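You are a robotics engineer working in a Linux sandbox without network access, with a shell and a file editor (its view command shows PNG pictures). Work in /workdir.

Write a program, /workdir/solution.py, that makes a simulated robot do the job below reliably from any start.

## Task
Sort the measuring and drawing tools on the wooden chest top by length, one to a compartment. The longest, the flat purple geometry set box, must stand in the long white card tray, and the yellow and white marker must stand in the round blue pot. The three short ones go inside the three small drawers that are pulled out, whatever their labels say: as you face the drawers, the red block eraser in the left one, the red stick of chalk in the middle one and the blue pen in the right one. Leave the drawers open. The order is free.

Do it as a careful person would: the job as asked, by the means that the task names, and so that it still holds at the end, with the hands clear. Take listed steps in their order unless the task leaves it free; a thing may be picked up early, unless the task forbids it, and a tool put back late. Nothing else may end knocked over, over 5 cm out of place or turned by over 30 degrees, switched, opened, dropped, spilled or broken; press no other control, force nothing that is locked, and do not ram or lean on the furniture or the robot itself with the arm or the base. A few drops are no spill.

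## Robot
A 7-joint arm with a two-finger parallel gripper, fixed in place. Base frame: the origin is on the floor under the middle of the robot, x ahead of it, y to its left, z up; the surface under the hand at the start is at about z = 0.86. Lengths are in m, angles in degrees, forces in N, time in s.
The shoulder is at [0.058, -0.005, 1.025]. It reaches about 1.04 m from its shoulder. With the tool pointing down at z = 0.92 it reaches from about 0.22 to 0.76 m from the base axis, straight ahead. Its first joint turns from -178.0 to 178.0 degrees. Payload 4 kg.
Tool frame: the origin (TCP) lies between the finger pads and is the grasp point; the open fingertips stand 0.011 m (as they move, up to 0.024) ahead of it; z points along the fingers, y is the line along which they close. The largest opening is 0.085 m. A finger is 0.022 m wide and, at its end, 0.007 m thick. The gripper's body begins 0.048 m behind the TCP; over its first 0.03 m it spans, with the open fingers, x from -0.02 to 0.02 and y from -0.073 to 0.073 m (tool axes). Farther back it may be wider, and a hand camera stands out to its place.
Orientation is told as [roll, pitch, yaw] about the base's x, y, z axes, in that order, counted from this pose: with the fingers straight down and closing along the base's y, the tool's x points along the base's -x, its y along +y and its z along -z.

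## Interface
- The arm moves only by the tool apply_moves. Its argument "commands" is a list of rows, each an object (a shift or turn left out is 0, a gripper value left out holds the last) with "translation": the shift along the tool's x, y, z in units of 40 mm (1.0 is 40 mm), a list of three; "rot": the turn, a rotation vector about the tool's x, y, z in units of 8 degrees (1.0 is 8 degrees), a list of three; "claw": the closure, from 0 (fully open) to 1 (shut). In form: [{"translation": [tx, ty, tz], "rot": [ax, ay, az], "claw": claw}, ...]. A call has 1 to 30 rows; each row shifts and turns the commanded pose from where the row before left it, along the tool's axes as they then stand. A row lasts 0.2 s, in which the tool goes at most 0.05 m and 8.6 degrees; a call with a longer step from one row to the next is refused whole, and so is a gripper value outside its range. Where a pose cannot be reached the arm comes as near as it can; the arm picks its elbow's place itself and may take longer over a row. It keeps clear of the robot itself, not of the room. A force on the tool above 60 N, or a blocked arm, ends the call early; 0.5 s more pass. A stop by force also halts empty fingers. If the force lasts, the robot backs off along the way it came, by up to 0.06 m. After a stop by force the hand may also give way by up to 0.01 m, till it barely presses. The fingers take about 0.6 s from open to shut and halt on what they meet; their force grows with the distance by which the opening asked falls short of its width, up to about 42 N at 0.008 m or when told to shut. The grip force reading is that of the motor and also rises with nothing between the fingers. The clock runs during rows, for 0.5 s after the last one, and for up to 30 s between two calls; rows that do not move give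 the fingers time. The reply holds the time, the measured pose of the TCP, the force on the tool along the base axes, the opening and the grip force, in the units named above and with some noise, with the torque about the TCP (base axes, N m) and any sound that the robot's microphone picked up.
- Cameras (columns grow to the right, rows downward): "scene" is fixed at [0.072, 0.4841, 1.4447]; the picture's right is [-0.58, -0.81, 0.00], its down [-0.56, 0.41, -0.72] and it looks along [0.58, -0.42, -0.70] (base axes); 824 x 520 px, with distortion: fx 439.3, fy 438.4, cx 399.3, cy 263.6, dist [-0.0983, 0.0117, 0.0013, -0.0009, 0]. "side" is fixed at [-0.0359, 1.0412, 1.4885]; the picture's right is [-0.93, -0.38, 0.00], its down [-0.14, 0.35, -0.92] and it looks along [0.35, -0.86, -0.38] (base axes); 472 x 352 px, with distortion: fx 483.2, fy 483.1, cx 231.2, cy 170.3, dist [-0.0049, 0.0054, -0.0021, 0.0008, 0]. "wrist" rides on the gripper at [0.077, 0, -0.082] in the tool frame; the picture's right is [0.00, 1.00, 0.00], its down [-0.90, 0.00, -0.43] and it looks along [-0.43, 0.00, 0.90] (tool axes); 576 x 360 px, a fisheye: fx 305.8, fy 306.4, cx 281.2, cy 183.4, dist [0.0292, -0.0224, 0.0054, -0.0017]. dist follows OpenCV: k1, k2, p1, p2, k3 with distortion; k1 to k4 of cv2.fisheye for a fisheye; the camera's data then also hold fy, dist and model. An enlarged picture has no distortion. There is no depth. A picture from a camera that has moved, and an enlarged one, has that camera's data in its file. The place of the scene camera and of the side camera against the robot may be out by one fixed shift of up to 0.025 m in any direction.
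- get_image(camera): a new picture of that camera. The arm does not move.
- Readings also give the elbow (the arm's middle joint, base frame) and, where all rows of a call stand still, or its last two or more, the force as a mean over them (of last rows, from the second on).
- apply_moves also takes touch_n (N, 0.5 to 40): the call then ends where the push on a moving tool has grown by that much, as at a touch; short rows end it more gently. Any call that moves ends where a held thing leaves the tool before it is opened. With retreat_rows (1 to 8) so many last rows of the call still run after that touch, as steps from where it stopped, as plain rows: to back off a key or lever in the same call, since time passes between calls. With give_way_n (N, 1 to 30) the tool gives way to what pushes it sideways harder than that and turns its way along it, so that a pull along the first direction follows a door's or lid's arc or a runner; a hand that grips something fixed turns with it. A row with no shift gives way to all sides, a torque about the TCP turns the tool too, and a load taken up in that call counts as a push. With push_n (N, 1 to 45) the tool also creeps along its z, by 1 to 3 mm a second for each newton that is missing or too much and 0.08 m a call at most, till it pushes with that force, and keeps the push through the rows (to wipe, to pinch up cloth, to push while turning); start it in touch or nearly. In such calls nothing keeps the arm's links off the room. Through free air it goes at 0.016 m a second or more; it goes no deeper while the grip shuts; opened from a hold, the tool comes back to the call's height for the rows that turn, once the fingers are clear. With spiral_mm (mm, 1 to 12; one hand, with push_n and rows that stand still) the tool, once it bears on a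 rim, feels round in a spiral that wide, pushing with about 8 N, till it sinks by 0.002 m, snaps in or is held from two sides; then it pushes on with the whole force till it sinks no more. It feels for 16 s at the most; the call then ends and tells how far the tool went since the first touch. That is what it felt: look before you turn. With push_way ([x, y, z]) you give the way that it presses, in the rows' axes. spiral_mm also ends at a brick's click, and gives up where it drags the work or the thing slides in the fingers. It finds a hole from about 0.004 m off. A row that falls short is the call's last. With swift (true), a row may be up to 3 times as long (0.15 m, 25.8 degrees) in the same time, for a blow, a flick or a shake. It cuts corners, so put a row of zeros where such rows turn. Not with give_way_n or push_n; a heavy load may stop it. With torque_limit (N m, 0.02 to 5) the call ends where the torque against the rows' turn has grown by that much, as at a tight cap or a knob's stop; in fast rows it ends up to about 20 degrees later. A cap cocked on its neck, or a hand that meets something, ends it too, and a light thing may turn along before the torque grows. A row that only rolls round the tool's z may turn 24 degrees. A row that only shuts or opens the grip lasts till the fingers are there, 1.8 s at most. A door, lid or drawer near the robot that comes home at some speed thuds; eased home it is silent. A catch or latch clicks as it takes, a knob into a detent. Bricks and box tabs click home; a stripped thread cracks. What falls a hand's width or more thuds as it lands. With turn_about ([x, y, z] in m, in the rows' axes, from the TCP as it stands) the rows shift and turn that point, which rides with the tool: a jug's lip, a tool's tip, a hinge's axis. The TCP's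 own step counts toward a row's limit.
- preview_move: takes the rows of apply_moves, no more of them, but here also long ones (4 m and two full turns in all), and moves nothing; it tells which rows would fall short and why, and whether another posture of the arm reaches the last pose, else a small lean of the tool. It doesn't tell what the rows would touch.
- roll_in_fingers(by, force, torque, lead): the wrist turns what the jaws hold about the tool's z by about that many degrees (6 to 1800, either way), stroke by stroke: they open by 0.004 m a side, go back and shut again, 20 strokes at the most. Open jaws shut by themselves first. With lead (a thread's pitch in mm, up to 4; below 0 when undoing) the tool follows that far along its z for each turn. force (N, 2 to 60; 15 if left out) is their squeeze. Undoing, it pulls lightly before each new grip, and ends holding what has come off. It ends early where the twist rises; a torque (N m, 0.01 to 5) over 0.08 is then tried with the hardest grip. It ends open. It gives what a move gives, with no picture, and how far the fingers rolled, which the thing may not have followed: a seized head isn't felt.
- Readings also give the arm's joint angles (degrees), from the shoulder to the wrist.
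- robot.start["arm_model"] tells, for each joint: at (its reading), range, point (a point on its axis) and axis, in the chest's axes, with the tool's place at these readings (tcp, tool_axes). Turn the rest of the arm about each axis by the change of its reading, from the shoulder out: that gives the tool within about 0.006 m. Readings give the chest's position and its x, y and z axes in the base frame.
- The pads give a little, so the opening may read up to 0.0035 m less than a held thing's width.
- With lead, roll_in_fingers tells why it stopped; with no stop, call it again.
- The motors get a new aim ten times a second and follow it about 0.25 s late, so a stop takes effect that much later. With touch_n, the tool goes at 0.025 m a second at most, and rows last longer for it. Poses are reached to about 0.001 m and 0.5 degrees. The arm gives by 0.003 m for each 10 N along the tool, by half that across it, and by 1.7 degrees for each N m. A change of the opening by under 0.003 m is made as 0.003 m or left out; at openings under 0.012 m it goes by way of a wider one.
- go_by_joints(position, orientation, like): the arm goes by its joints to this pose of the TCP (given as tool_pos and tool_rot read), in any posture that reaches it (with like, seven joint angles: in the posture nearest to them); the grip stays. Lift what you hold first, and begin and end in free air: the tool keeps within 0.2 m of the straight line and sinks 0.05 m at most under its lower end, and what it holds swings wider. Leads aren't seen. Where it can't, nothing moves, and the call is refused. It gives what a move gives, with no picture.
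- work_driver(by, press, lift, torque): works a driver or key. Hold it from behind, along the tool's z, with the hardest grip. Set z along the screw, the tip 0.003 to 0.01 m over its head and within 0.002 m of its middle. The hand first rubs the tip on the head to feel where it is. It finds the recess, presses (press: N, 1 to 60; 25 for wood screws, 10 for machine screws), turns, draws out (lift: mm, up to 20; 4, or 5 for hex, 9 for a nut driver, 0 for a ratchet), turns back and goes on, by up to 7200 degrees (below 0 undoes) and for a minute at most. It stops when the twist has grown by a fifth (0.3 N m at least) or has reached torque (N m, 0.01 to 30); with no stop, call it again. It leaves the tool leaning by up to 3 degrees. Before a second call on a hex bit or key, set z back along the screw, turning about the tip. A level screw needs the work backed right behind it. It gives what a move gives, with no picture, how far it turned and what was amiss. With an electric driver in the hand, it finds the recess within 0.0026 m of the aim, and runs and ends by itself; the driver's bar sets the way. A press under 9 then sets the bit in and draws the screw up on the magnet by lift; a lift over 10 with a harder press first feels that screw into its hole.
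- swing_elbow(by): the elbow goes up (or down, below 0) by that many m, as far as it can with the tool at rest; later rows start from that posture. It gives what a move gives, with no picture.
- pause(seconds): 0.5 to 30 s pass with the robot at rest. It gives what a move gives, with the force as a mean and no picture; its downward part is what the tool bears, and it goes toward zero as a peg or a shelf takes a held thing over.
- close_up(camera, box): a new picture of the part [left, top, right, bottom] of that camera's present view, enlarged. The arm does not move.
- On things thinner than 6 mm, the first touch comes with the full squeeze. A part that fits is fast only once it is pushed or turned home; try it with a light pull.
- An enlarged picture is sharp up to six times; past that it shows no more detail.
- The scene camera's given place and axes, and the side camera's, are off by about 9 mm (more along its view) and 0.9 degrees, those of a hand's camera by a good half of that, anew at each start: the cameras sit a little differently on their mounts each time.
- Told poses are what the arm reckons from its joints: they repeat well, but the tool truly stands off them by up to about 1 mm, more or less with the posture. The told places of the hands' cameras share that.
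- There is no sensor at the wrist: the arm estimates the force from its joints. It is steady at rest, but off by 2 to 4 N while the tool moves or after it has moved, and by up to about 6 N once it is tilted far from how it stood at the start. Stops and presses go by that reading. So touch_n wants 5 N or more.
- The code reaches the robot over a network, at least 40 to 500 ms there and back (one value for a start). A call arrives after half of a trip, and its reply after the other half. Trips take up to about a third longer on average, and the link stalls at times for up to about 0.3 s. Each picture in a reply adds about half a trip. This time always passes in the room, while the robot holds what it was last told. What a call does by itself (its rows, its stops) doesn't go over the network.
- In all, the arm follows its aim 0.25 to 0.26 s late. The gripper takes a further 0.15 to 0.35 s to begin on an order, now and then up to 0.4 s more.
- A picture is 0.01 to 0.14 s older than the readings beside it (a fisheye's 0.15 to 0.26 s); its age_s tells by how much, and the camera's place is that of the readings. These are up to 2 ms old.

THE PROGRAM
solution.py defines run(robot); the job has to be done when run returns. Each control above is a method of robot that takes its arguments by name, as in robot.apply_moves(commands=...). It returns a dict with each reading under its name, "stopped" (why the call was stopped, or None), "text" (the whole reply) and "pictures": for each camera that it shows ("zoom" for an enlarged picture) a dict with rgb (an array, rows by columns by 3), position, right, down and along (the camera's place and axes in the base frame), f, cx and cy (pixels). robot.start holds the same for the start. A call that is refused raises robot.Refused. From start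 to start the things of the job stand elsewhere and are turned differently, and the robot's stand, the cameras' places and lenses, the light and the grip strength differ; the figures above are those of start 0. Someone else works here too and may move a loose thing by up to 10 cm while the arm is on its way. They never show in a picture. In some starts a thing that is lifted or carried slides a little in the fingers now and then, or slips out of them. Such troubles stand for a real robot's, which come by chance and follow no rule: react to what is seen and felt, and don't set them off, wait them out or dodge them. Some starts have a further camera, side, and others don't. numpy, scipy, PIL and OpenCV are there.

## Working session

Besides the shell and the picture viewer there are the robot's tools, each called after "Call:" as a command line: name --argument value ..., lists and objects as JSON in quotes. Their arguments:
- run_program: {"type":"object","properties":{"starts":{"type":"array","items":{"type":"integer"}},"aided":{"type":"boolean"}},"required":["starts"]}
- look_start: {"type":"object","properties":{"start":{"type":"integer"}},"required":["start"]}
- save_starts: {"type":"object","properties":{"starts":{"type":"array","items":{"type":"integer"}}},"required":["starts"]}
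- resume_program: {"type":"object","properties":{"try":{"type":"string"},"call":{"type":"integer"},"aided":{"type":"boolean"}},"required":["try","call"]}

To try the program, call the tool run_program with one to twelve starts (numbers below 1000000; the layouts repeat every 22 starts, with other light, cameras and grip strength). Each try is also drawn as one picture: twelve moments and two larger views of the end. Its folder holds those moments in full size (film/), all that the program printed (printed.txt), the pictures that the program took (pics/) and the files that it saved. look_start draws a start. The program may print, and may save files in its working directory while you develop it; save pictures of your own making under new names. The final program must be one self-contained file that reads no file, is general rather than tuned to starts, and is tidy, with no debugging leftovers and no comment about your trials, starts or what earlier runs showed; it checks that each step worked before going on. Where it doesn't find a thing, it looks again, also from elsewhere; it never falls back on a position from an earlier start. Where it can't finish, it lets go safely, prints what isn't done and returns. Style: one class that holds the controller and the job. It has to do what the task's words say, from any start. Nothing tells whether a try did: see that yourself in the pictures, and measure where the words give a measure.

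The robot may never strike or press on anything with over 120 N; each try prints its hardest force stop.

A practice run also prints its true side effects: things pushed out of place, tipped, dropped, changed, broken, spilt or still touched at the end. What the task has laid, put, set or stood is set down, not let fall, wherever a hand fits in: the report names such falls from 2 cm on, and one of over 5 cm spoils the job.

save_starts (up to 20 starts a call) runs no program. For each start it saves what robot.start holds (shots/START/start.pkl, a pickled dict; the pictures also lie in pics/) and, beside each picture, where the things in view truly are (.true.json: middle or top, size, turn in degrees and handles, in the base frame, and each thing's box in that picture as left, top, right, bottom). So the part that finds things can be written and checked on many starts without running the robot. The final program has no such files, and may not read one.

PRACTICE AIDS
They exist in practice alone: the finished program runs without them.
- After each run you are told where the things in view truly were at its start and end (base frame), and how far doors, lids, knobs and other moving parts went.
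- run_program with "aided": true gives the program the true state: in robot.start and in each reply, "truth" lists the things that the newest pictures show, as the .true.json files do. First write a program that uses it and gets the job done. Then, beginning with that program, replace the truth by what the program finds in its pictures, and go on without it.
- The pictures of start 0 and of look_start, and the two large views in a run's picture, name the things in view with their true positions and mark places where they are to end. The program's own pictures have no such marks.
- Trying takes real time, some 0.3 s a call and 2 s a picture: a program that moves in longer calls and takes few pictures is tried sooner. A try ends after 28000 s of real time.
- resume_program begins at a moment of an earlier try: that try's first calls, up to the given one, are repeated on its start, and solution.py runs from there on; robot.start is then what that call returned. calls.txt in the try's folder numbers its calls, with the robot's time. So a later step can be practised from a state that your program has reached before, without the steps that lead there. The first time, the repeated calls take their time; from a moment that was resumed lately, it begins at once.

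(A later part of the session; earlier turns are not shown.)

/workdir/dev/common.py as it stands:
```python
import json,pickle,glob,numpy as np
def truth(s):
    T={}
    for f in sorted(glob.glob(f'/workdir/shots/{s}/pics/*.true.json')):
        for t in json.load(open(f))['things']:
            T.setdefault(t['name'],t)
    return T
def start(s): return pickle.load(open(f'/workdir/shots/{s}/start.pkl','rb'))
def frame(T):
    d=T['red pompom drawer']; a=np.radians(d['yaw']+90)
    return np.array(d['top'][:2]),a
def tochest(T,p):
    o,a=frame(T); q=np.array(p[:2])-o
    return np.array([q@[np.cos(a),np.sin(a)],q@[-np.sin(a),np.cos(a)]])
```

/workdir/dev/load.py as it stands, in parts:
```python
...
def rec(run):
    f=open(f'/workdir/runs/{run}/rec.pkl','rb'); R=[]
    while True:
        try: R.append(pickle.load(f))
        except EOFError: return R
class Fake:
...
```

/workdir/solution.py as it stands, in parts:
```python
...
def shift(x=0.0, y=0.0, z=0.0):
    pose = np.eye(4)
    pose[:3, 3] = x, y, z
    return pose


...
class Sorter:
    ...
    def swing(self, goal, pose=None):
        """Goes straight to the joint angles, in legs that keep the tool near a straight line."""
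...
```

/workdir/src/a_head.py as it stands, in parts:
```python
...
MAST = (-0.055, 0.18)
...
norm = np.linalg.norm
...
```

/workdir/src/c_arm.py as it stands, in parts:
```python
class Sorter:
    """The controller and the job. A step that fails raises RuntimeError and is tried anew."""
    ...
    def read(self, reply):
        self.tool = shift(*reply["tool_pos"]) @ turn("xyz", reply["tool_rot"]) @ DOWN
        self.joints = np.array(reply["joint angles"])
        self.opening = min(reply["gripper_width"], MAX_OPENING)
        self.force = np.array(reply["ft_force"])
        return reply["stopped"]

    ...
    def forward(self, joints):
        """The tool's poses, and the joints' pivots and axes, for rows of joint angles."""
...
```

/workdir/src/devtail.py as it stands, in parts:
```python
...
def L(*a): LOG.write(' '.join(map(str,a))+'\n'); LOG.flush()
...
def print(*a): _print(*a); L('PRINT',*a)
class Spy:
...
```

Call:
run_program --starts '[1,2,3,5,7,9]' --aided true

```text
start 1: the program ran to its end; ended at 395 s after 214 calls; force stops 0; side effects: none; picture: runs/010_start1/film.png
truly, at the start (base frame, m): geometry set middle [0.587, -0.049, 0.872], turned 45.0 degrees; display tray middle [0.656, 0.137, 0.895], turned -45.0 degrees; red chalk middle [0.448, 0.25, 0.865], turned -100.0 degrees; red pompom drawer top [0.508, 0.392, 0.871], turned -45.0 degrees; red eraser middle [0.289, 0.294, 0.865], turned -175.0 degrees; red eraser drawer top [0.42, 0.48, 0.871], turned -45.0 degrees; marker middle [0.17, 0.363, 0.866], turned -83.0 degrees; blue pen pot middle [0.198, 0.52, 0.91], turned 127.0 degrees; blue pen middle [0.355, 0.18, 0.864], turned 65.0 degrees; red chalk drawer top [0.597, 0.304, 0.871], turned -45.0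 degrees; green thread reel middle [0.106, 0.601, 0.878], turned -45.0 degrees; pink peg drawer middle [0.401, 0.638, 1.188], slid to 0.0 (shut 0.0, open 0.12); yellow peg drawer middle [0.401, 0.638, 1.113], slid to 0.0 (shut 0.0, open 0.12); red eraser drawer middle [0.404, 0.465, 0.888], slid to 0.12 (shut 0.0, open 0.12); white peg drawer middle [0.401, 0.638, 1.263], slid to 0.0 (shut 0.0, open 0.12); green peg drawer middle [0.401, 0.638, 1.038], slid to 0.0 (shut 0.0, open 0.12)
truly, at the end (base frame, m): geometry set middle [0.642, 0.152, 0.964], turned -21.0 degrees; display tray middle [0.656, 0.136, 0.895], turned -45.0 degrees; red chalk middle [0.491, 0.374, 0.876], turned -45.0 degrees; red pompom drawer top [0.508, 0.392, 0.871], turned -45.0 degrees; red eraser middle [0.401, 0.461, 0.877], turned 135.0 degrees; red eraser drawer top [0.42, 0.48, 0.871], turned -45.0 degrees; marker middle [0.186, 0.537, 0.937], turned 35.0 degrees; blue pen pot middle [0.199, 0.52, 0.91], turned 127.0 degrees; blue pen middle [0.605, 0.295, 0.876], turned 111.0 degrees; red chalk drawer top [0.597, 0.304, 0.871], turned -45.0 degrees; yellow marble drawer middle [0.843, 0.196, 1.113], slid to 0.0 (shut 0.0, open 0.12); pink marble drawer middle [0.843, 0.196, 1.188], slid to 0.0 (shut 0.0, open 0.12); yellow die drawer middle [0.931, 0.108, 1.113], slid to 0.0 (shut 0.0, open 0.12); green marble drawer middle [0.843, 0.196, 1.038], slid to 0.0 (shut 0.0, open 0.12); green marble middle [0.85, 0.191, 1.029], turned -55.0 degrees; pink die drawer middle [0.931, 0.108, 1.188], slid to 0.0 (shut 0.0, open 0.12)
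truly, parts that move: pink peg drawer slides from 0 (shut) to 120 (open) mm: 0 at the start, 0 to 0 on the way, 0 at the end; yellow peg drawer slides from 0 (shut) to 120 (open) mm: 0 at the start, 0 to 0 on the way, 0 at the end; red eraser drawer slides from 0 (shut) to 120 (open) mm: 120 at the start, 120 to 120 on the way, 120 at the end; white peg drawer slides from 0 (shut) to 120 (open) mm: 0 at the start, 0 to 0 on the way, 0 at the end; green peg drawer slides from 0 (shut) to 120 (open) mm: 0 at the start, 0 to 0 on the way, 0 at the end; red pompom drawer slides from 0 (shut) to 120 (open) mm: 120 at the start, 119.9 to 120 on the way, 119.9 at the end; yellow pompom drawer slides from 0 (shut) to 120 (open) mm: 0 at the start, 0 to 0 on the way, 0 at the end; green pompom drawer slides from 0 (shut) to 120 (open) mm: 0 at the start, 0 to 0 on the way, 0 at the end
Trying again: the arm was stopped (it found no way there; nothing moved).
Trying again: the arm was stopped (it found no way there; nothing moved).
Trying again: the arm was stopped (it found no way there; nothing moved).
Trying again: the arm was stopped (it found no way there; nothing moved).

start 2: the program ran to its end; ended at 266 s after 137 calls; force stops 0; side effects: marker is still touched; picture: runs/010_start2/film.png
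truly, at the start (base frame, m): geometry set middle [0.622, -0.014, 0.872], turned 45.0 degrees; display tray middle [0.804, 0.056, 0.895], turned -123.0 degrees; red chalk middle [0.493, 0.22, 0.865], turned -129.0 degrees; red pompom drawer top [0.544, 0.427, 0.871], turned -45.0 degrees; red eraser middle [0.443, 0.337, 0.865], turned -163.0 degrees; red eraser drawer top [0.455, 0.516, 0.871], turned -45.0 degrees; marker middle [0.335, 0.361, 0.866], turned -23.0 degrees; blue pen pot middle [0.206, 0.459, 0.91], turned 134.0 degrees; blue pen middle [0.369, 0.214, 0.864], turned -134.0 degrees; red chalk drawer top [0.632, 0.339, 0.871], turned -45.0 degrees; pink eraser drawer middle [0.524, 0.585, 1.188], slid to 0.0 (shut 0.0, open 0.12); pink pompom drawer middle [0.613, 0.496, 1.188], slid to 0.0 (shut 0.0, open 0.12); white eraser drawer middle [0.524, 0.585, 1.263], slid to 0.0 (shut 0.0, open 0.12); white pompom drawer middle [0.613, 0.496, 1.263], slid to 0.0 (shut 0.0, open 0.12); yellow eraser drawer middle [0.524, 0.585, 1.113], slid to 0.0 (shut 0.0, open 0.12); yellow pompom drawer middle [0.613, 0.496, 1.113], slid to 0.0 (shut 0.0, open 0.12)
truly, at the end (base frame, m): geometry set middle [0.622, -0.014, 0.872], turned 45.0 degrees; display tray middle [0.804, 0.056, 0.895], turned -123.0 degrees; red chalk middle [0.524, 0.407, 0.876], turned -45.0 degrees; red pompom drawer top [0.544, 0.428, 0.871], turned -45.0 degrees; red eraser middle [0.44, 0.5, 0.877], turned 135.0 degrees; red eraser drawer top [0.456, 0.516, 0.871], turned -45.0 degrees; marker middle [0.384, 0.392, 1.04], turned 91.0 degrees; blue pen pot middle [0.206, 0.459, 0.91], turned 134.0 degrees; blue pen middle [0.632, 0.325, 0.876], turned -69.0 degrees; red chalk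 drawer top [0.632, 0.339, 0.871], turned -45.0 degrees; red pompom drawer middle [0.528, 0.412, 0.888], slid to 0.1198 (shut 0.0, open 0.12); red eraser drawer middle [0.44, 0.5, 0.888], slid to 0.1197 (shut 0.0, open 0.12); green pompom drawer middle [0.613, 0.496, 1.038], slid to 0.0 (shut 0.0, open 0.12); yellow pompom drawer middle [0.613, 0.496, 1.113], slid to 0.0 (shut 0.0, open 0.12); green eraser drawer middle [0.524, 0.585, 1.038], slid to 0.0 (shut 0.0, open 0.12); yellow eraser drawer middle [0.524, 0.585, 1.113], slid to 0.0 (shut 0.0, open 0.12)
truly, parts that move: pink eraser drawer slides from 0 (shut) to 120 (open) mm: 0 at the start, 0 to 0 on the way, 0 at the end; pink pompom drawer slides from 0 (shut) to 120 (open) mm: 0 at the start, 0 to 0 on the way, 0 at the end; white eraser drawer slides from 0 (shut) to 120 (open) mm: 0 at the start, 0 to 0 on the way, 0 at the end; white pompom drawer slides from 0 (shut) to 120 (open) mm: 0 at the start, 0 to 0 on the way, 0 at the end; yellow eraser drawer slides from 0 (shut) to 120 (open) mm: 0 at the start, 0 to 0 on the way, 0 at the end; yellow pompom drawer slides from 0 (shut) to 120 (open) mm: 0 at the start, 0 to 0 on the way, 0 at the end; red pompom drawer slides from 0 (shut) to 120 (open) mm: 120 at the start, 119.8 to 120 on the way, 119.8 at the end; yellow chalk drawer slides from 0 (shut) to 120 (open) mm: 0 at the start, 0 to 0 on the way, 0 at the end
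Trying again: the arm was stopped (it found no way there; nothing moved).
Trying again: the arm was stopped (it found no way there; nothing moved).
Trying again: the arm was stopped (it found no way there; nothing moved).

start 3: the program ran to its end; ended at 434 s after 205 calls; force stops 0; side effects: none; picture: runs/010_start3/film.png
truly, at the start (base frame, m): geometry set middle [0.587, -0.049, 0.872], turned 45.0 degrees; display tray middle [0.698, 0.081, 0.895], turned 156.0 degrees; red chalk middle [0.465, 0.177, 0.865], turned 143.0 degrees; red pompom drawer top [0.509, 0.392, 0.871], turned -45.0 degrees; red eraser middle [0.437, 0.27, 0.865], turned 97.0 degrees; red eraser drawer top [0.42, 0.48, 0.871], turned -45.0 degrees; marker middle [0.29, 0.331, 0.866], turned -134.0 degrees; blue pen pot middle [0.19, 0.505, 0.91], turned 54.0 degrees; blue pen middle [0.383, 0.141, 0.864], turned 53.0 degrees; red chalk drawer top [0.597, 0.303, 0.871], turned -45.0 degrees; pink peg drawer middle [0.401, 0.638, 1.188], slid to 0.0 (shut 0.0, open 0.12); white peg drawer middle [0.401, 0.638, 1.263], slid to 0.0 (shut 0.0, open 0.12); yellow peg drawer middle [0.401, 0.638, 1.113], slid to 0.0 (shut 0.0, open 0.12); pink eraser drawer middle [0.489, 0.549, 1.188], slid to 0.0 (shut 0.0, open 0.12); white eraser drawer middle [0.489, 0.549, 1.263], slid to 0.0 (shut 0.0, open 0.12); yellow eraser drawer middle [0.489, 0.549, 1.113], slid to 0.0 (shut 0.0, open 0.12)
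truly, at the end (base frame, m): geometry set middle [0.718, 0.074, 0.964], turned -24.0 degrees; display tray middle [0.698, 0.081, 0.895], turned 156.0 degrees; red chalk middle [0.491, 0.372, 0.876], turned -45.0 degrees; red pompom drawer top [0.509, 0.392, 0.871], turned -45.0 degrees; red eraser middle [0.397, 0.455, 0.877], turned 135.0 degrees; marker middle [0.176, 0.52, 0.937], turned 32.0 degrees; blue pen pot middle [0.189, 0.505, 0.91], turned 54.0 degrees; blue pen middle [0.608, 0.292, 0.876], turned 111.0 degrees; red chalk drawer top [0.597, 0.303, 0.871], turned -45.0 degrees; yellow marble drawer middle [0.843, 0.196, 1.113], slid to 0.0 (shut 0.0, open 0.12); pink marble drawer middle [0.843, 0.196, 1.188], slid to 0.0 (shut 0.0, open 0.12); yellow die drawer middle [0.931, 0.107, 1.113], slid to 0.0 (shut 0.0, open 0.12); green marble drawer middle [0.843, 0.196, 1.038], slid to 0.0 (shut 0.0, open 0.12); pink die drawer middle [0.931, 0.107, 1.188], slid to 0.0 (shut 0.0, open 0.12); green marble middle [0.85, 0.191, 1.029], turned -55.0 degrees; white marble drawer middle [0.843, 0.196, 1.263], slid to 0.0 (shut 0.0, open 0.12)
truly, parts that move: pink peg drawer slides from 0 (shut) to 120 (open) mm: 0 at the start, 0 to 0 on the way, 0 at the end; white peg drawer slides from 0 (shut) to 120 (open) mm: 0 at the start, 0 to 0 on the way, 0 at the end; yellow peg drawer slides from 0 (shut) to 120 (open) mm: 0 at the start, 0 to 0 on the way, 0 at the end; pink eraser drawer slides from 0 (shut) to 120 (open) mm: 0 at the start, 0 to 0 on the way, 0 at the end; white eraser drawer slides from 0 (shut) to 120 (open) mm: 0 at the start, 0 to 0 on the way, 0 at the end; yellow eraser drawer slides from 0 (shut) to 120 (open) mm: 0 at the start,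 0 to 0 on the way, 0 at the end; yellow pompom drawer slides from 0 (shut) to 120 (open) mm: 0 at the start, 0 to 0 on the way, 0 at the end; pink pompom drawer slides from 0 (shut) to 120 (open) mm: 0 at the start, 0 to 0 on the way, 0 at the end

start 5: the program crashed; ended at 305 s after 168 calls; force stops 0; side effects: marker is still touched; picture: runs/010_start5/film.png
truly, at the start (base frame, m): geometry set middle [0.587, -0.049, 0.872], turned 45.0 degrees; display tray middle [0.699, 0.108, 0.895], turned -50.0 degrees; red chalk middle [0.448, 0.178, 0.865], turned 44.0 degrees; red pompom drawer top [0.508, 0.392, 0.871], turned -45.0 degrees; red eraser middle [0.329, 0.343, 0.865], turned 32.0 degrees; red eraser drawer top [0.42, 0.48, 0.871], turned -45.0 degrees; marker middle [0.206, 0.385, 0.866], turned 31.0 degrees; blue pen pot middle [0.165, 0.56, 0.91], turned -52.0 degrees; blue pen middle [0.313, 0.245, 0.864], turned 28.0 degrees; red chalk drawer top [0.597, 0.304, 0.871], turned -45.0 degrees; pink pompom drawer middle [0.577, 0.461, 1.188], slid to 0.0 (shut 0.0, open 0.12); pink chalk drawer middle [0.666, 0.373, 1.188], slid to 0.0 (shut 0.0, open 0.12); white pompom drawer middle [0.577, 0.461, 1.263], slid to 0.0 (shut 0.0, open 0.12); yellow pompom drawer middle [0.577, 0.461, 1.113], slid to 0.0 (shut 0.0, open 0.12); white chalk drawer middle [0.666, 0.373, 1.263], slid to 0.0 (shut 0.0, open 0.12); yellow chalk drawer middle [0.666, 0.373, 1.113], slid to 0.0 (shut 0.0, open 0.12)
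truly, at the end (base frame, m): geometry set middle [0.587, -0.049, 0.872], turned 45.0 degrees; display tray middle [0.699, 0.108, 0.895], turned -50.0 degrees; red chalk middle [0.488, 0.375, 0.876], turned 135.0 degrees; red eraser middle [0.401, 0.461, 0.877], turned -45.0 degrees; red eraser drawer top [0.42, 0.481, 0.871], turned -45.0 degrees; marker middle [0.15, 0.412, 0.967], turned 30.0 degrees; blue pen pot middle [0.165, 0.56, 0.91], turned -52.0 degrees; blue pen middle [0.605, 0.293, 0.876], turned 111.0 degrees; red eraser drawer middle [0.404, 0.465, 0.888], slid to 0.1199 (shut 0.0, open 0.12); green thread reel middle [0.106, 0.601, 0.878], turned -45.0 degrees; red pompom drawer middle [0.493, 0.376, 0.888], slid to 0.12 (shut 0.0, open 0.12); blue peg drawer middle [0.401, 0.638, 0.963], slid to 0.0 (shut 0.0, open 0.12); green peg drawer middle [0.401, 0.638, 1.038], slid to 0.0 (shut 0.0, open 0.12); blue eraser drawer middle [0.489, 0.549, 0.963], slid to 0.0 (shut 0.0, open 0.12); red peg drawer middle [0.401, 0.638, 0.888], slid to 0.0 (shut 0.0, open 0.12); green eraser drawer middle [0.489, 0.549, 1.038], slid to 0.0 (shut 0.0, open 0.12)
truly, parts that move: pink pompom drawer slides from 0 (shut) to 120 (open) mm: 0 at the start, 0 to 0 on the way, 0 at the end; pink chalk drawer slides from 0 (shut) to 120 (open) mm: 0 at the start, 0 to 0 on the way, 0 at the end; white pompom drawer slides from 0 (shut) to 120 (open) mm: 0 at the start, 0 to 0 on the way, 0 at the end; yellow pompom drawer slides from 0 (shut) to 120 (open) mm: 0 at the start, 0 to 0 on the way, 0 at the end; white chalk drawer slides from 0 (shut) to 120 (open) mm: 0 at the start, 0 to 0 on the way, 0 at the end; yellow chalk drawer slides from 0 (shut) to 120 (open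) mm: 0 at the start, 0 to 0 on the way, 0 at the end; red chalk drawer slides from 0 (shut) to 120 (open) mm: 120 at the start, 120 to 120 on the way, 120 at the end; green chalk drawer slides from 0 (shut) to 120 (open) mm: 0 at the start, 0 to 0 on the way, 0 at the end
Trying again: the eraser slipped out of the fingers.
Trying again: the fingers missed the marker.
Traceback (most recent call last):
  File "solution.py", line 1104, in run
    robot=Spy(robot); robot.S=Sorter(robot); robot.S.do_job()
                                             ~~~~~~~~~~~~~~^^
  File "solution.py", line 1063, in do_job
    self.put(name)
    ~~~~~~~~^^^^^^
  File "solution.py", line 1014, in put
    for path, cost in self.home_paths(name):
                      ~~~~~~~~~~~~~~~^^^^^^
  File "solution.py", line 1001, in home_paths
    floor = self.things[holder] @ shift(z=HOLDER_FLOOR - SIZE[holder][2] / 2)
            ~~~~~~~~~~~^^^^^^^^
KeyError: 'pot'

start 7: the program ran to its end; ended at 337 s after 184 calls; force stops 0; side effects: geometry set is still touched; picture: runs/010_start7/film.png
truly, at the start (base frame, m): geometry set middle [0.587, -0.049, 0.872], turned 45.0 degrees; display tray middle [0.656, 0.137, 0.895], turned -45.0 degrees; red chalk middle [0.437, 0.16, 0.865], turned -11.0 degrees; red pompom drawer top [0.508, 0.392, 0.871], turned -45.0 degrees; red eraser middle [0.358, 0.277, 0.865], turned -28.0 degrees; red eraser drawer top [0.42, 0.48, 0.871], turned -45.0 degrees; marker middle [0.174, 0.533, 0.866], turned -33.0 degrees; blue pen pot middle [0.283, 0.509, 0.91], turned 19.0 degrees; blue pen middle [0.361, 0.149, 0.864], turned 46.0 degrees; red chalk drawer top [0.597, 0.304, 0.871], turned -45.0 degrees; pink pompom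 drawer middle [0.577, 0.461, 1.188], slid to 0.0 (shut 0.0, open 0.12); pink chalk drawer middle [0.666, 0.373, 1.188], slid to 0.0 (shut 0.0, open 0.12); white pompom drawer middle [0.577, 0.461, 1.263], slid to 0.0 (shut 0.0, open 0.12); white chalk drawer middle [0.666, 0.373, 1.263], slid to 0.0 (shut 0.0, open 0.12); yellow pompom drawer middle [0.577, 0.461, 1.113], slid to 0.0 (shut 0.0, open 0.12); yellow chalk drawer middle [0.666, 0.373, 1.113], slid to 0.0 (shut 0.0, open 0.12)
truly, at the end (base frame, m): geometry set middle [0.667, 0.016, 1.247], turned 21.0 degrees; display tray middle [0.656, 0.137, 0.895], turned -45.0 degrees; red chalk middle [0.488, 0.373, 0.876], turned -45.0 degrees; red eraser middle [0.4, 0.46, 0.877], turned 135.0 degrees; marker middle [0.304, 0.518, 0.938], turned 127.0 degrees; blue pen pot middle [0.283, 0.509, 0.91], turned 19.0 degrees; blue pen middle [0.603, 0.293, 0.876], turned 111.0 degrees; black marble drawer middle [0.843, 0.196, 1.338], slid to 0.0 (shut 0.0, open 0.12); white marble drawer middle [0.843, 0.196, 1.263], slid to 0.0 (shut 0.0, open 0.12); orange marble drawer middle [0.843, 0.196, 1.413], slid to 0.0 (shut 0.0, open 0.12); pink marble drawer middle [0.843, 0.196, 1.188], slid to 0.0 (shut 0.0, open 0.12); black die drawer middle [0.931, 0.108, 1.338], slid to 0.0 (shut 0.0, open 0.12); black magnet drawer middle [0.754, 0.284, 1.338], slid to 0.0 (shut 0.0, open 0.12); white die drawer middle [0.931, 0.108, 1.263], slid to 0.0 (shut 0.0, open 0.12); white magnet drawer middle [0.754, 0.284, 1.263], slid to 0.0 (shut 0.0, open 0.12); orange die drawer middle [0.931, 0.108, 1.413], slid to 0.0 (shut 0.0, open 0.12)
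truly, parts that move: pink pompom drawer slides from 0 (shut) to 120 (open) mm: 0 at the start, 0 to 0 on the way, 0 at the end; pink chalk drawer slides from 0 (shut) to 120 (open) mm: 0 at the start, 0 to 0 on the way, 0 at the end; white pompom drawer slides from 0 (shut) to 120 (open) mm: 0 at the start, 0 to 0 on the way, 0 at the end; white chalk drawer slides from 0 (shut) to 120 (open) mm: 0 at the start, 0 to 0 on the way, 0 at the end; yellow pompom drawer slides from 0 (shut) to 120 (open) mm: 0 at the start, 0 to 0 on the way, 0 at the end; yellow chalk drawer slides from 0 (shut) to 120 (open) mm: 0 at the start, 0 to 0 on the way, 0 at the end; red chalk drawer slides from 0 (shut) to 120 (open) mm: 120 at the start, 120 to 120 on the way, 120 at the end; red pompom drawer slides from 0 (shut) to 120 (open) mm: 120 at the start, 120 to 120 on the way, 120 at the end
Trying again: the arm was stopped (it found no way there; nothing moved).
Trying again: the arm was stopped (it found no way there; nothing moved).
Trying again: the arm was stopped (it found no way there; nothing moved).

start 9: the program ran to its end; ended at 89 s after 47 calls; force stops 0; side effects: red eraser is still touched; picture: runs/010_start9/film.png
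truly, at the start (base frame, m): geometry set middle [0.587, -0.049, 0.872], turned 45.0 degrees; display tray middle [0.747, 0.054, 0.895], turned -30.0 degrees; red chalk middle [0.448, 0.162, 0.865], turned 140.0 degrees; red pompom drawer top [0.509, 0.392, 0.871], turned -45.0 degrees; red eraser middle [0.345, 0.337, 0.865], turned -139.0 degrees; red eraser drawer top [0.42, 0.48, 0.871], turned -45.0 degrees; marker middle [0.269, 0.308, 0.866], turned -165.0 degrees; blue pen pot middle [0.187, 0.563, 0.91], turned 34.0 degrees; blue pen middle [0.357, 0.226, 0.864], turned 132.0 degrees; red chalk drawer top [0.597, 0.303, 0.871], turned -45.0 degrees; white pompom drawer middle [0.578, 0.461, 1.263], slid to 0.0 (shut 0.0, open 0.12); pink pompom drawer middle [0.578, 0.461, 1.188], slid to 0.0 (shut 0.0, open 0.12); white eraser drawer middle [0.489, 0.549, 1.263], slid to 0.0 (shut 0.0, open 0.12); pink eraser drawer middle [0.489, 0.549, 1.188], slid to 0.0 (shut 0.0, open 0.12); black pompom drawer middle [0.578, 0.461, 1.338], slid to 0.0 (shut 0.0, open 0.12); yellow pompom drawer middle [0.578, 0.461, 1.113], slid to 0.0 (shut 0.0, open 0.12)
truly, at the end (base frame, m): geometry set middle [0.587, -0.049, 0.872], turned 45.0 degrees; display tray middle [0.747, 0.054, 0.895], turned -30.0 degrees; red chalk middle [0.448, 0.162, 0.865], turned 140.0 degrees; red pompom drawer top [0.509, 0.392, 0.871], turned -45.0 degrees; red eraser middle [0.345, 0.337, 1.146], turned -140.0 degrees; red eraser drawer top [0.42, 0.48, 0.871], turned -45.0 degrees; marker middle [0.269, 0.308, 0.866], turned -165.0 degrees; blue pen pot middle [0.187, 0.563, 0.91], turned 34.0 degrees; blue pen middle [0.357, 0.226, 0.864], turned 132.0 degrees; red chalk drawer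 top [0.597, 0.303, 0.871], turned -45.0 degrees; pink eraser drawer middle [0.489, 0.549, 1.188], slid to 0.0 (shut 0.0, open 0.12); yellow eraser drawer middle [0.489, 0.549, 1.113], slid to 0.0 (shut 0.0, open 0.12); pink pompom drawer middle [0.578, 0.461, 1.188], slid to 0.0 (shut 0.0, open 0.12); yellow pompom drawer middle [0.578, 0.461, 1.113], slid to 0.0 (shut 0.0, open 0.12); white eraser drawer middle [0.489, 0.549, 1.263], slid to 0.0 (shut 0.0, open 0.12); white pompom drawer middle [0.578, 0.461, 1.263], slid to 0.0 (shut 0.0, open 0.12)
truly, parts that move: white pompom drawer slides from 0 (shut) to 120 (open) mm: 0 at the start, 0 to 0 on the way, 0 at the end; pink pompom drawer slides from 0 (shut) to 120 (open) mm: 0 at the start, 0 to 0 on the way, 0 at the end; white eraser drawer slides from 0 (shut) to 120 (open) mm: 0 at the start, 0 to 0 on the way, 0 at the end; pink eraser drawer slides from 0 (shut) to 120 (open) mm: 0 at the start, 0 to 0 on the way, 0 at the end; black pompom drawer slides from 0 (shut) to 120 (open) mm: 0 at the start, 0 to 0 on the way, 0 at the end; yellow pompom drawer slides from 0 (shut) to 120 (open) mm: 0 at the start, 0 to 0 on the way, 0 at the end; yellow chalk drawer slides from 0 (shut) to 120 (open) mm: 0 at the start, 0 to 0 on the way, 0 at the end; pink chalk drawer slides from 0 (shut) to 120 (open) mm: 0 at the start, 0 to 0 on the way, 0 at the end
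Trying again: the arm was stopped (it found no way there; nothing moved).
Trying again: the arm was stopped (it found no way there; nothing moved).
Trying again: the arm was stopped (it found no way there; nothing moved).
```

```bash
cd /workdir; python3 dev/events.py runs/010_* runs/009_*; cat > /tmp/r.py <<'E'
import sys,glob; sys.path.insert(0,'/workdir/dev')
from load import *
rows=[]
for run in sorted(glob.glob('/workdir/runs/010_*'))+['009_start0']:
    run=os.path.basename(run); R=rec(run); S=Sorter(Fake(R[0][3]))
    for n,name,kw,r in R:
        if name=='go_by_joints':
            g=np.array(kw['like']); T,P,_=S.forward(np.linspace(S.joints,g,30)); p=T[:,:3,3]
            d=p[-1]-p[0]; u=np.clip((p-p[0])@d/(d@d),0,1); bulge=norm(p-p[0]-u[:,None]*d,axis=1).max()
            mast=min(norm(np.linspace(P[:,a],P[:,b],8)[...,:2]-MAST,axis=-1).min() for a,b in ((1,3),(3,5)))
            ref='refused' in r
            dl=0 if ref else np.abs(g-r['joint angles']).max()
            if ref or dl>8 or np.abs(g-S.joints).max()>170 or mast<0.16: print(run,n,'REF' if ref else 'ok dl%.0f'%dl,S.joints.round().astype(int),g.round().astype(int),'bulge %.3f sink %.3f mast %.3f'%(bulge,p[[0,-1],2].min()-p[:,2].min(),mast))
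        if 'tool_pos' in r: S.read(r)
E
python3 /tmp/r.py
```

```text
010_start1
   #145 t274.3 ap marker  [-0.161  0.322  0.079] -> [-0.16   0.33   0.077] 35.0 73 inhand [-44.  -1.  39.] [-42.  -1.  47.]
010_start2
010_start3
   #138 t304.2 ap marker  [-0.178  0.318  0.079] -> [-0.18   0.326  0.077] 32.0 72 inhand [-33.   1.  43.] [-29.  -2.  50.]
010_start5
   #44 t80.9 (held 10.2) go_by_joints the held thing left the tool; the commanded pose is now the  thud [-0.194  0.118  0.119]
   #44 t80.9 go red eraser  [-0.198  0.093  0.106] -> [-0.191  0.119  0.005] -31.0 0 inhand [ 0. -1. 19.] [ 12.  -0. 113.]
   #143 t257.3 ap marker  [-0.253  0.209  0.006] -> [-0.273  0.267  0.006] 31.0 0 inhand [-36.  -0. 125.] [-79.  30.  90.]
010_start7
   #140 t245.6 ap marker  [-0.097  0.24   0.079] -> [-0.09   0.233  0.078] 127.0 74 inhand [-34.  -0.  44.] [-30.   5.  50.]
010_start9
009_start0
   #43 t77.3 (held 8.2) go_by_joints the held thing left the tool; the commanded pose is now the  thud [-0.224  0.022  0.125]
   #43 t77.3 go red eraser  [-0.222  0.022  0.105] -> [-0.223  0.022  0.005] -8.0 0 inhand [-0. -0. 22.] [ 24.  -1. 117.]
   #143 t275.7 ap marker  [-0.21   0.36   0.079] -> [-0.209  0.368  0.076] -160.0 70 inhand [-39.  -0.  27.] [-39.   2.  35.]
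   #156 t294.7 ap geometry set  [-0.292 -0.367  0.012] -> [-0.292 -0.303  0.013] -1.0 90 inhand [-31.   1. 112.] [-31. -63.  39.]
   #157 t297.3 ap geometry set  [-0.292 -0.303  0.013] -> [-0.292 -0.288  0.012] -1.0 90 inhand [-31. -63.  39.] [-31. -78.  32.]
   #158 t301.1 ap geometry set  [-0.292 -0.288  0.012] -> [-0.335 -0.297  0.012] 0.0 90 inhand [-31. -78.  32.] [-32. -70.  28.]
010_start1 1 ok dl2 [ 80   6   0  80   0  93 100] [ 41  -9  14 120 -39  39  81] bulge 0.041 sink 0.000 mast 0.148
010_start1 8 ok dl14 [ 74 -10  15 133 -58 -17  53] [ 91  -6  31 131 -91   0  94] bulge 0.014 sink 0.000 mast 0.206
010_start1 9 ok dl14 [ 85  -6  26 130 -77   1  79] [ 109   -3   47  128 -124   18  135] bulge 0.018 sink 0.001 mast 0.198
010_start1 133 REF [  16   23  -78  107 -108  -17   84] [ 14  15 -45 109 -66  38 101] bulge 0.034 sink 0.000 mast 0.219
010_start1 136 REF [  9  34 -74 113 -94   6  99] [  8  33 -60  94 -37  49  91] bulge 0.054 sink 0.000 mast 0.219
010_start1 182 REF [-38  25  13 100 -96  40  54] [ -11   -7   44   96 -116    0   40] bulge 0.061 sink 0.000 mast 0.190
010_start1 184 REF [-36  21  15  94 -83  40  38] [  0  24   8 103 -80 -16  38] bulge 0.029 sink 0.000 mast 0.216
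010_start2 8 ok dl17 [ 51  -1  -4 126 -41 -13  36] [ 48   3  -9 123 -79   3  83] bulge 0.015 sink 0.000 mast 0.200
010_start2 131 REF [ -17   24  -82  115 -149  -45  -12] [-18  31 -67 117 -83  21  62] bulge 0.073 sink 0.000 mast 0.217
010_start2 133 REF [ -24   23  -92  107 -154  -56   -8] [-12  33 -61 119 -90  30  61] bulge 0.113 sink 0.000 mast 0.216
010_start2 136 REF [-25  26 -74 125 -93  -4  52] [-10  22 -64 111 -52  45 102] bulge 0.056 sink 0.000 mast 0.216
010_start3 115 ok dl3 [ -2  35 -56  84  44  58 140] [-10  34 -49  99  -5  64 -76] bulge 0.029 sink 0.006 mast 0.217
010_start5 44 ok dl16 [   7   35  -68   93 -149  -72   42] [  13   31  -67  100 -143  -63  -45] bulge 0.001 sink 0.000 mast 0.219
010_start7 44 ok dl1 [   6   48  -79   85 -138  -96  157] [  12   28  -66  103 -143  -58  -46] bulge 0.004 sink 0.000 mast 0.218
010_start7 179 REF [-29  12 -15 111 -86  29  96] [ 10   1  -6 111 -88 -40  86] bulge 0.024 sink 0.000 mast 0.216
010_start7 181 REF [-28   8 -12 104 -69  33  75] [ 18  15 -10 111 -69 -41  46] bulge 0.038 sink 0.016 mast 0.216
010_start7 183 REF [-26   5 -10  95 -56  39  58] [ 27  27  -7 113 -65 -63  47] bulge 0.065 sink 0.004 mast 0.216
010_start9 8 ok dl9 [ 64  -8   6 132 -52 -15  46] [ 49   0 -12 126  59 -20 -50] bulge 0.044 sink 0.000 mast 0.190
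010_start9 42 REF [ 21  23 -28  93  -1  65 -96] [ 28  19 -39 104  20  52 150] bulge 0.005 sink 0.000 mast 0.219
010_start9 44 REF [ 21  20 -28  85  -2  75 -97] [ 30  18 -35 104  18  51 152] bulge 0.008 sink 0.000 mast 0.219
010_start9 46 REF [ 21  19 -30  76  -2  86 -99] [ 22  21 -48 104  25  53 145] bulge 0.015 sink 0.000 mast 0.219
009_start0 43 ok dl228 [  5   7  21 113 -16  61 -85] [-13   9 -33 114  12  48 153] bulge 0.011 sink 0.006 mast 0.217
009_start0 45 ok dl1 [  5   5  20 103 -14  74 -79] [-12   8 -32 114  11  48 154] bulge 0.018 sink 0.000 mast 0.217
009_start0 120 ok dl1 [-46  23 -43 102  -7  58 -97] [-26  24 -84 118  37  58 115] bulge 0.013 sink 0.008 mast 0.215
009_start0 193 ok dl2 [-86  45  -7 100 -64  89 128] [ 34  10 -31  86  29  75 -69] bulge 0.097 sink 0.023 mast 0.211
```

```bash
cd /workdir; cat > /tmp/r.py <<'E'
import sys,glob; sys.path.insert(0,'/workdir/dev')
from load import *
rows=[]
ang=lambda a,b:np.degrees(np.arccos(np.clip(a@b,-1,1)))
for run in sorted(glob.glob('/workdir/runs/010_*'))+['009_start0']:
    run=os.path.basename(run); R=rec(run); S=Sorter(Fake(R[0][3])); held=False
    for n,name,kw,r in R:
        if name=='go_by_joints' and held:
            g=np.array(kw['like']); T,P,_=S.forward(np.linspace(S.joints,g,30)); up=T[:,2,:3]
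            ends=ang(up[0],up[-1]); a0=ang(up,up[0]); a1=ang(up,up[-1])
            rows.append(('REF' if 'refused' in r else 'ok ',run,n,'ends %.0f over %.0f %.0f detour %.0f dj %.0f'%(ends,a0.max()-ends,a1.max()-ends,(a0+a1).max()-ends,np.abs(g-S.joints).max()),'j6 %.0f %.0f'%(S.joints[5],g[5]),'z %.2f %.2f'%(T[0,2,3]-.86,T[-1,2,3]-.86)))
        if 'tool_pos' in r: S.read(r); held=r['gripper_force']>3
for r in sorted(rows): print(*r)
E
python3 /tmp/r.py; cat runs/008_start0/log.txt | cut -c1-200 | head -20; cat src/t4.py
```

```text
REF 010_start1 133 ends 36 over 0 0 detour 4 dj 55 j6 -17 38 z 0.29 0.26
REF 010_start1 136 ends 31 over 0 0 detour 7 dj 57 j6 6 49 z 0.25 0.26
REF 010_start1 182 ends 33 over 0 0 detour 6 dj 40 j6 40 0 z 0.23 0.58
REF 010_start1 184 ends 28 over 0 0 detour 1 dj 57 j6 40 -16 z 0.29 0.20
REF 010_start2 131 ends 77 over 0 0 detour 14 dj 74 j6 -45 21 z 0.13 0.23
REF 010_start2 133 ends 77 over 0 0 detour 10 dj 86 j6 -56 30 z 0.19 0.23
REF 010_start2 136 ends 57 over 0 0 detour 5 dj 50 j6 -4 45 z 0.15 0.25
REF 010_start7 179 ends 25 over 0 0 detour 3 dj 69 j6 29 -40 z 0.26 0.38
REF 010_start7 181 ends 12 over 0 1 detour 1 dj 74 j6 33 -41 z 0.32 0.30
REF 010_start7 183 ends 28 over 0 0 detour 0 dj 102 j6 39 -63 z 0.38 0.26
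REF 010_start9 42 ends 0 over 19 19 detour 37 dj 246 j6 65 52 z 0.13 0.12
REF 010_start9 44 ends 0 over 19 19 detour 37 dj 248 j6 75 51 z 0.19 0.12
REF 010_start9 46 ends 0 over 18 18 detour 35 dj 244 j6 86 53 z 0.25 0.12
ok  009_start0 43 ends 0 over 17 17 detour 34 dj 238 j6 61 48 z 0.13 0.12
ok  009_start0 75 ends 5 over 8 13 detour 26 dj 156 j6 80 48 z 0.13 0.12
ok  009_start0 105 ends 16 over 3 0 detour 9 dj 115 j6 90 59 z 0.13 0.14
ok  009_start0 135 ends 69 over 0 0 detour 1 dj 64 j6 62 69 z 0.13 0.26
ok  009_start0 136 ends 17 over 0 0 detour 0 dj 24 j6 69 57 z 0.27 0.25
ok  009_start0 179 ends 39 over 0 0 detour 0 dj 25 j6 87 85 z 0.11 0.21
ok  009_start0 180 ends 52 over 0 0 detour 0 dj 35 j6 85 86 z 0.21 0.24
ok  010_start1 44 ends 0 over 2 2 detour 3 dj 61 j6 -63 -64 z 0.13 0.12
ok  010_start1 73 ends 0 over 1 1 detour 3 dj 53 j6 -67 -57 z 0.13 0.12
ok  010_start1 102 ends 19 over 0 0 detour 4 dj 90 j6 -67 -63 z 0.13 0.15
ok  010_start1 131 ends 43 over 0 0 detour 0 dj 33 j6 -86 -53 z 0.13 0.21
ok  010_start1 132 ends 31 over 0 0 detour 0 dj 38 j6 -54 -16 z 0.21 0.29
ok  010_start1 135 ends 9 over 0 0 detour 0 dj 35 j6 -31 5 z 0.35 0.24
ok  010_start1 138 ends 31 over -0 -0 detour 1 dj 32 j6 22 52 z 0.30 0.26
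ok  010_start1 181 ends 40 over 0 0 detour 5 dj 40 j6 80 40 z 0.11 0.23
ok  010_start1 186 ends 28 over 0 0 detour 0 dj 56 j6 44 -13 z 0.35 0.25
ok  010_start1 187 ends 38 over 0 0 detour 0 dj 56 j6 -13 -69 z 0.25 0.28
ok  010_start1 188 ends 6 over 0 0 detour 0 dj 16 j6 -69 -82 z 0.28 0.24
ok  010_start2 44 ends 5 over 3 0 detour 6 dj 94 j6 -68 -64 z 0.13 0.12
ok  010_start2 73 ends 0 over 2 3 detour 5 dj 71 j6 -75 -61 z 0.13 0.12
ok  010_start2 102 ends 19 over 2 0 detour 7 dj 104 j6 -80 -65 z 0.13 0.15
ok  010_start2 135 ends 58 over 0 0 detour 9 dj 64 j6 -66 -3 z 0.25 0.15
ok  010_start3 43 ends 0 over 0 0 detour 0 dj 17 j6 58 53 z 0.13 0.12
ok  010_start3 72 ends 0 over 10 9 detour 19 dj 137 j6 85 60 z 0.13 0.12
ok  010_start3 101 ends 19 over 1 0 detour 5 dj 94 j6 69 63 z 0.13 0.15
ok  010_start3 130 ends 69 over 0 0 detour 10 dj 105 j6 66 57 z 0.13 0.25
ok  010_start3 131 ends 29 over 0 0 detour 0 dj 45 j6 56 50 z 0.25 0.26
ok  010_start3 174 ends 76 over 0 0 detour 0 dj 51 j6 80 43 z 0.11 0.11
ok  010_start3 175 ends 23 over 0 0 detour 0 dj 28 j6 44 16 z 0.11 0.07
ok  010_start3 176 ends 23 over 0 0 detour 0 dj 28 j6 16 -12 z 0.07 0.12
ok  010_start3 177 ends 55 over 0 0 detour 1 dj 55 j6 -12 -67 z 0.12 0.42
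ok  010_start3 178 ends 48 over 0 0 detour 0 dj 54 j6 -67 -80 z 0.42 0.24
ok  010_start5 44 ends 5 over 0 0 detour 1 dj 87 j6 -72 -63 z 0.13 0.12
ok  010_start5 65 ends 0 over 0 0 detour 0 dj 19 j6 -57 -58 z 0.13 0.12
ok  010_start5 94 ends 0 over 3 3 detour 7 dj 74 j6 -69 -58 z 0.13 0.12
ok  010_start5 124 ends 19 over 5 0 detour 13 dj 114 j6 -85 -64 z 0.13 0.15
ok  010_start7 44 ends 0 over 15 15 detour 30 dj 203 j6 -96 -58 z 0.13 0.12
ok  010_start7 73 ends 0 over 2 1 detour 3 dj 53 j6 -66 -57 z 0.13 0.12
ok  010_start7 102 ends 19 over 2 0 detour 7 dj 103 j6 -76 -63 z 0.13 0.15
ok  010_start7 132 ends 55 over 0 0 detour 4 dj 79 j6 -52 -66 z 0.13 0.21
ok  010_start7 133 ends 58 over 0 0 detour 2 dj 84 j6 -65 -78 z 0.21 0.26
ok  010_start7 177 ends 63 over 0 0 detour 0 dj 37 j6 76 98 z 0.11 0.39
ok  010_start7 178 ends 40 over 0 0 detour 2 dj 69 j6 99 29 z 0.39 0.26
1 [-38. -13.  -6. 121. -52.  53.  21.]
# 1 go_by_joints REFUSED it found no way there; nothing moved
0.9 [-36.91 -10.34  -3.55 116.1  -47.23  57.21   5.37]
# 2 go_by 7.9 [0.4501, -0.0255, 1.1356] [-44.3, 11.0, 126.9] w 0.0853 0.0 F [-0.7, 3.0, 0.7] [-33 -10   0 116 -47  57   5] dlike 4  
0.75 [-35.275  -6.35    0.125 108.75  -40.075  63.525 -18.075]
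# 3 go_by 9.8 [0.4494, -0.056, 1.1389] [-40.1, -3.4, 113.7] w 0.0853 0.0 F [-1.8, 2.8, -0.3] [-36  -6  -1 109 -40  63 -18] dlike 1  
0.5 [-32.55   0.3    6.25  96.5  -28.15  74.05 -57.15]
# 4 go_by 12.6 [0.4365, -0.1203, 1.1377] [-22.5, -18.7, 82.3] w 0.0853 0.0 F [-1.1, 2.2, 0.9] [-38   0   0  96 -28  74 -57] dlike 6  
0.25 [-29.825   6.95   12.375  84.25  -16.225  84.575 -96.225]
# 5 go_by 15.3 [0.4108, -0.1945, 1.1378] [-2.9, -15.1, 41.2] w 0.0853 0.0 F [-0.5, 1.4, 0.7] [-32   7  10  84 -16  84 -96] dlike 2  
0.4 [-31.46   2.96   8.7   91.6  -23.38  78.26 -72.78]
# 6 go_by 17.3 [0.4282, -0.1492, 1.1368] [-13.4, -19.6, 66.2] w 0.0853 0.1 F [-0.5, 2.0, 1.6] [-32   3   8  92 -23  78 -73] dlike 1  
0.6 [-33.64  -2.36   3.8  101.4  -32.92  69.84 -41.52]
# 7 go_by 19.6 [0.4431, -0.093, 1.1387] [-30.8, -14.5, 96.6] w 0.0853 0.2 F [-1.3, 2.2, 1.5] [-31  -3   6 102 -33  70 -42] dlike 3  
0.8 [-35.82  -7.68  -1.1  111.2  -42.46  61.42 -10.26]
# 8 go_by 21.9 [0.45, -0.0456, 1.138] [-42.1, 0.9, 118.3] w 0.0853 0.0 F [-0.9, 1.7, 0.0] [-33  -8   1 111 -42  61 -11] dlike 2  
0.9 [-36.91 -10.34  -3.55 116.1  -47.23  57.21   5.37]
# 9 go_by 23.5 [0.45, -0.0248, 1.1356] [-44.4, 11.1, 126.9] w 0.0853 0.1 F [-0.7, 2.3, 0.1] [-34 -10  -2 116 -47  57   5] dlike 3  
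1 [-38. -13.  -6. 121. -52.  53.  21.]
# 10 go_by_joints REFUSED it found no way there; nothing moved

def run(robot):
    robot=Spy(robot); s=Sorter(robot)
    s.chest=shift(0.622,-0.033,0.86)
    s.bystanders=[slab(s.chest,(-0.4,0.3),(-1,1),(0,0.13))]
    q0=s.joints.copy(); q1=np.array([-38.,-13,-6,121,-52,53,21])
    for f in (1,0.9,0.75,0.5,0.25,0.4,0.6,0.8,0.9,1,0,1):
        L(f,q0+f*(q1-q0))
        try: s.swing(q0+f*(q1-q0))
        except RuntimeError as e: pass
```

```bash
cd /workdir/src; cat > t5.py <<'E'

def run(robot):
    robot.start['pictures']={'wrist':{'rgb':np.zeros((50,50,3),np.uint8)}}
    robot=Spy(robot); s=Sorter(robot)
    m=robot.start['arm_model']; T=shift(*m['tcp']); T[:3,:3]=np.array(m['tool_axes']).T; s.model_tool=shift(*robot.start['chest position'])@T
    L(s.forward(s.joints[None])[0][0]-s.tool)
    q0=s.joints.copy(); q1=np.array([28,19,-39,104,20,52,150.] if q0[0]>0 else [-18,31,-67,117,-83,21,62.])
    for f in (1,1,0.9,0.75,0.5,0.25,0,0.2,0.4,0.6,0.8,1,0,1):
        L(f,q0+f*(q1-q0))
        try: s.swing(q0+f*(q1-q0))
        except RuntimeError as e: pass
E
cat ?_*.py devtail.py t5.py > ../solution.py; sed -n '40,46p' ../runs/010_start9/calls.txt | cut -c1-100;  tail -12 ../runs/010_start2/calls.txt | cut -c1-100
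```

```text
40 80.4 s pause
41 80.5 s get_image
42 83.4 s apply_moves
43 86.0 s apply_moves
44 88.7 s apply_moves
123 242.7 s pause
124 243.0 s get_image
125 244.7 s apply_moves
126 246.0 s pause
127 246.3 s get_image
128 249.1 s apply_moves
129 250.4 s pause
130 250.7 s get_image
131 253.8 s apply_moves
132 257.1 s apply_moves
133 263.8 s go_by_joints
134 266.3 s apply_moves
```

Call:
resume_program --try "010_start9" --call 40

```text
start 9: the program ran to its end; ended at 120 s after 14 calls; force stops 0; side effects: red eraser is still touched; picture: runs/011_start9/film.png
truly, at the start (base frame, m): geometry set middle [0.587, -0.049, 0.872], turned 45.0 degrees; display tray middle [0.747, 0.054, 0.895], turned -30.0 degrees; red chalk middle [0.448, 0.162, 0.865], turned 140.0 degrees; red pompom drawer top [0.509, 0.392, 0.871], turned -45.0 degrees; red eraser middle [0.345, 0.337, 0.865], turned -139.0 degrees; red eraser drawer top [0.42, 0.48, 0.871], turned -45.0 degrees; marker middle [0.269, 0.308, 0.866], turned -165.0 degrees; blue pen pot middle [0.187, 0.563, 0.91], turned 34.0 degrees; blue pen middle [0.357, 0.226, 0.864], turned 132.0 degrees; red chalk drawer top [0.597, 0.303, 0.871], turned -45.0 degrees; white pompom drawer middle [0.578, 0.461, 1.263], slid to 0.0 (shut 0.0, open 0.12); pink pompom drawer middle [0.578, 0.461, 1.188], slid to 0.0 (shut 0.0, open 0.12); white eraser drawer middle [0.489, 0.549, 1.263], slid to 0.0 (shut 0.0, open 0.12); pink eraser drawer middle [0.489, 0.549, 1.188], slid to 0.0 (shut 0.0, open 0.12); black pompom drawer middle [0.578, 0.461, 1.338], slid to 0.0 (shut 0.0, open 0.12); yellow pompom drawer middle [0.578, 0.461, 1.113], slid to 0.0 (shut 0.0, open 0.12)
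truly, at the end (base frame, m): geometry set middle [0.587, -0.049, 0.872], turned 45.0 degrees; display tray middle [0.747, 0.054, 0.895], turned -30.0 degrees; red chalk middle [0.448, 0.162, 0.865], turned 140.0 degrees; red pompom drawer top [0.509, 0.392, 0.871], turned -45.0 degrees; red eraser middle [0.307, 0.366, 0.95], turned 136.0 degrees; red eraser drawer top [0.42, 0.48, 0.871], turned -45.0 degrees; marker middle [0.269, 0.308, 0.866], turned -165.0 degrees; blue pen pot middle [0.187, 0.563, 0.91], turned 34.0 degrees; blue pen middle [0.357, 0.226, 0.864], turned 132.0 degrees; red chalk drawer top [0.597, 0.303, 0.871], turned -45.0 degrees; red eraser drawer middle [0.404, 0.464, 0.888], slid to 0.12 (shut 0.0, open 0.12); red pompom drawer middle [0.493, 0.376, 0.888], slid to 0.12 (shut 0.0, open 0.12); blue eraser drawer middle [0.489, 0.549, 0.963], slid to 0.0 (shut 0.0, open 0.12); green eraser drawer middle [0.489, 0.549, 1.038], slid to 0.0 (shut 0.0, open 0.12); blue pompom drawer middle [0.578, 0.461, 0.963], slid to 0.0 (shut 0.0, open 0.12); blue peg drawer middle [0.401, 0.638, 0.963], slid to 0.0 (shut 0.0, open 0.12)
truly, parts that move: white pompom drawer slides from 0 (shut) to 120 (open) mm: 0 at the start, 0 to 0 on the way, 0 at the end; pink pompom drawer slides from 0 (shut) to 120 (open) mm: 0 at the start, 0 to 0 on the way, 0 at the end; white eraser drawer slides from 0 (shut) to 120 (open) mm: 0 at the start, 0 to 0 on the way, 0 at the end; pink eraser drawer slides from 0 (shut) to 120 (open) mm: 0 at the start, 0 to 0 on the way, 0 at the end; black pompom drawer slides from 0 (shut) to 120 (open) mm: 0 at the start, 0 to 0 on the way, 0 at the end; yellow pompom drawer slides from 0 (shut) to 120 (open) mm: 0 at the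 start, 0 to 0 on the way, 0 at the end; yellow chalk drawer slides from 0 (shut) to 120 (open) mm: 0 at the start, 0 to 0 on the way, 0 at the end; pink chalk drawer slides from 0 (shut) to 120 (open) mm: 0 at the start, 0 to 0 on the way, 0 at the end
```

Call:
resume_program --try "010_start2" --call 129

```text
start 2: the program ran to its end; ended at 273 s after 14 calls; force stops 0; side effects: marker is still touched; picture: runs/012_start2/film.png
truly, at the start (base frame, m): geometry set middle [0.622, -0.014, 0.872], turned 45.0 degrees; display tray middle [0.804, 0.056, 0.895], turned -123.0 degrees; red chalk middle [0.493, 0.22, 0.865], turned -129.0 degrees; red pompom drawer top [0.544, 0.427, 0.871], turned -45.0 degrees; red eraser middle [0.443, 0.337, 0.865], turned -163.0 degrees; red eraser drawer top [0.455, 0.516, 0.871], turned -45.0 degrees; marker middle [0.335, 0.361, 0.866], turned -23.0 degrees; blue pen pot middle [0.206, 0.459, 0.91], turned 134.0 degrees; blue pen middle [0.369, 0.214, 0.864], turned -134.0 degrees; red chalk drawer top [0.632, 0.339, 0.871], turned -45.0 degrees; pink eraser drawer middle [0.524, 0.585, 1.188], slid to 0.0 (shut 0.0, open 0.12); pink pompom drawer middle [0.613, 0.496, 1.188], slid to 0.0 (shut 0.0, open 0.12); white eraser drawer middle [0.524, 0.585, 1.263], slid to 0.0 (shut 0.0, open 0.12); white pompom drawer middle [0.613, 0.496, 1.263], slid to 0.0 (shut 0.0, open 0.12); yellow eraser drawer middle [0.524, 0.585, 1.113], slid to 0.0 (shut 0.0, open 0.12); yellow pompom drawer middle [0.613, 0.496, 1.113], slid to 0.0 (shut 0.0, open 0.12)
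truly, at the end (base frame, m): geometry set middle [0.622, -0.014, 0.872], turned 45.0 degrees; display tray middle [0.804, 0.056, 0.895], turned -123.0 degrees; red chalk middle [0.524, 0.407, 0.876], turned -45.0 degrees; red pompom drawer top [0.544, 0.428, 0.871], turned -45.0 degrees; red eraser middle [0.44, 0.5, 0.877], turned 135.0 degrees; red eraser drawer top [0.456, 0.516, 0.871], turned -45.0 degrees; marker middle [0.334, 0.485, 1.064], turned 99.0 degrees; blue pen pot middle [0.206, 0.459, 0.91], turned 134.0 degrees; blue pen middle [0.632, 0.325, 0.876], turned -69.0 degrees; red chalk drawer top [0.632, 0.339, 0.871], turned -45.0 degrees; yellow eraser drawer middle [0.524, 0.585, 1.113], slid to 0.0 (shut 0.0, open 0.12); green eraser drawer middle [0.524, 0.585, 1.038], slid to 0.0 (shut 0.0, open 0.12); red eraser drawer middle [0.44, 0.5, 0.888], slid to 0.1197 (shut 0.0, open 0.12); pink eraser drawer middle [0.524, 0.585, 1.188], slid to 0.0 (shut 0.0, open 0.12); yellow peg drawer middle [0.436, 0.673, 1.113], slid to 0.0 (shut 0.0, open 0.12); green peg drawer middle [0.436, 0.673, 1.038], slid to 0.0 (shut 0.0, open 0.12)
truly, parts that move: pink eraser drawer slides from 0 (shut) to 120 (open) mm: 0 at the start, 0 to 0 on the way, 0 at the end; pink pompom drawer slides from 0 (shut) to 120 (open) mm: 0 at the start, 0 to 0 on the way, 0 at the end; white eraser drawer slides from 0 (shut) to 120 (open) mm: 0 at the start, 0 to 0 on the way, 0 at the end; white pompom drawer slides from 0 (shut) to 120 (open) mm: 0 at the start, 0 to 0 on the way, 0 at the end; yellow eraser drawer slides from 0 (shut) to 120 (open) mm: 0 at the start, 0 to 0 on the way, 0 at the end; yellow pompom drawer slides from 0 (shut) to 120 (open) mm: 0 at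 the start, 0 to 0 on the way, 0 at the end; red pompom drawer slides from 0 (shut) to 120 (open) mm: 120 at the start, 119.8 to 120 on the way, 119.8 at the end; yellow chalk drawer slides from 0 (shut) to 120 (open) mm: 0 at the start, 0 to 0 on the way, 0 at the end
```

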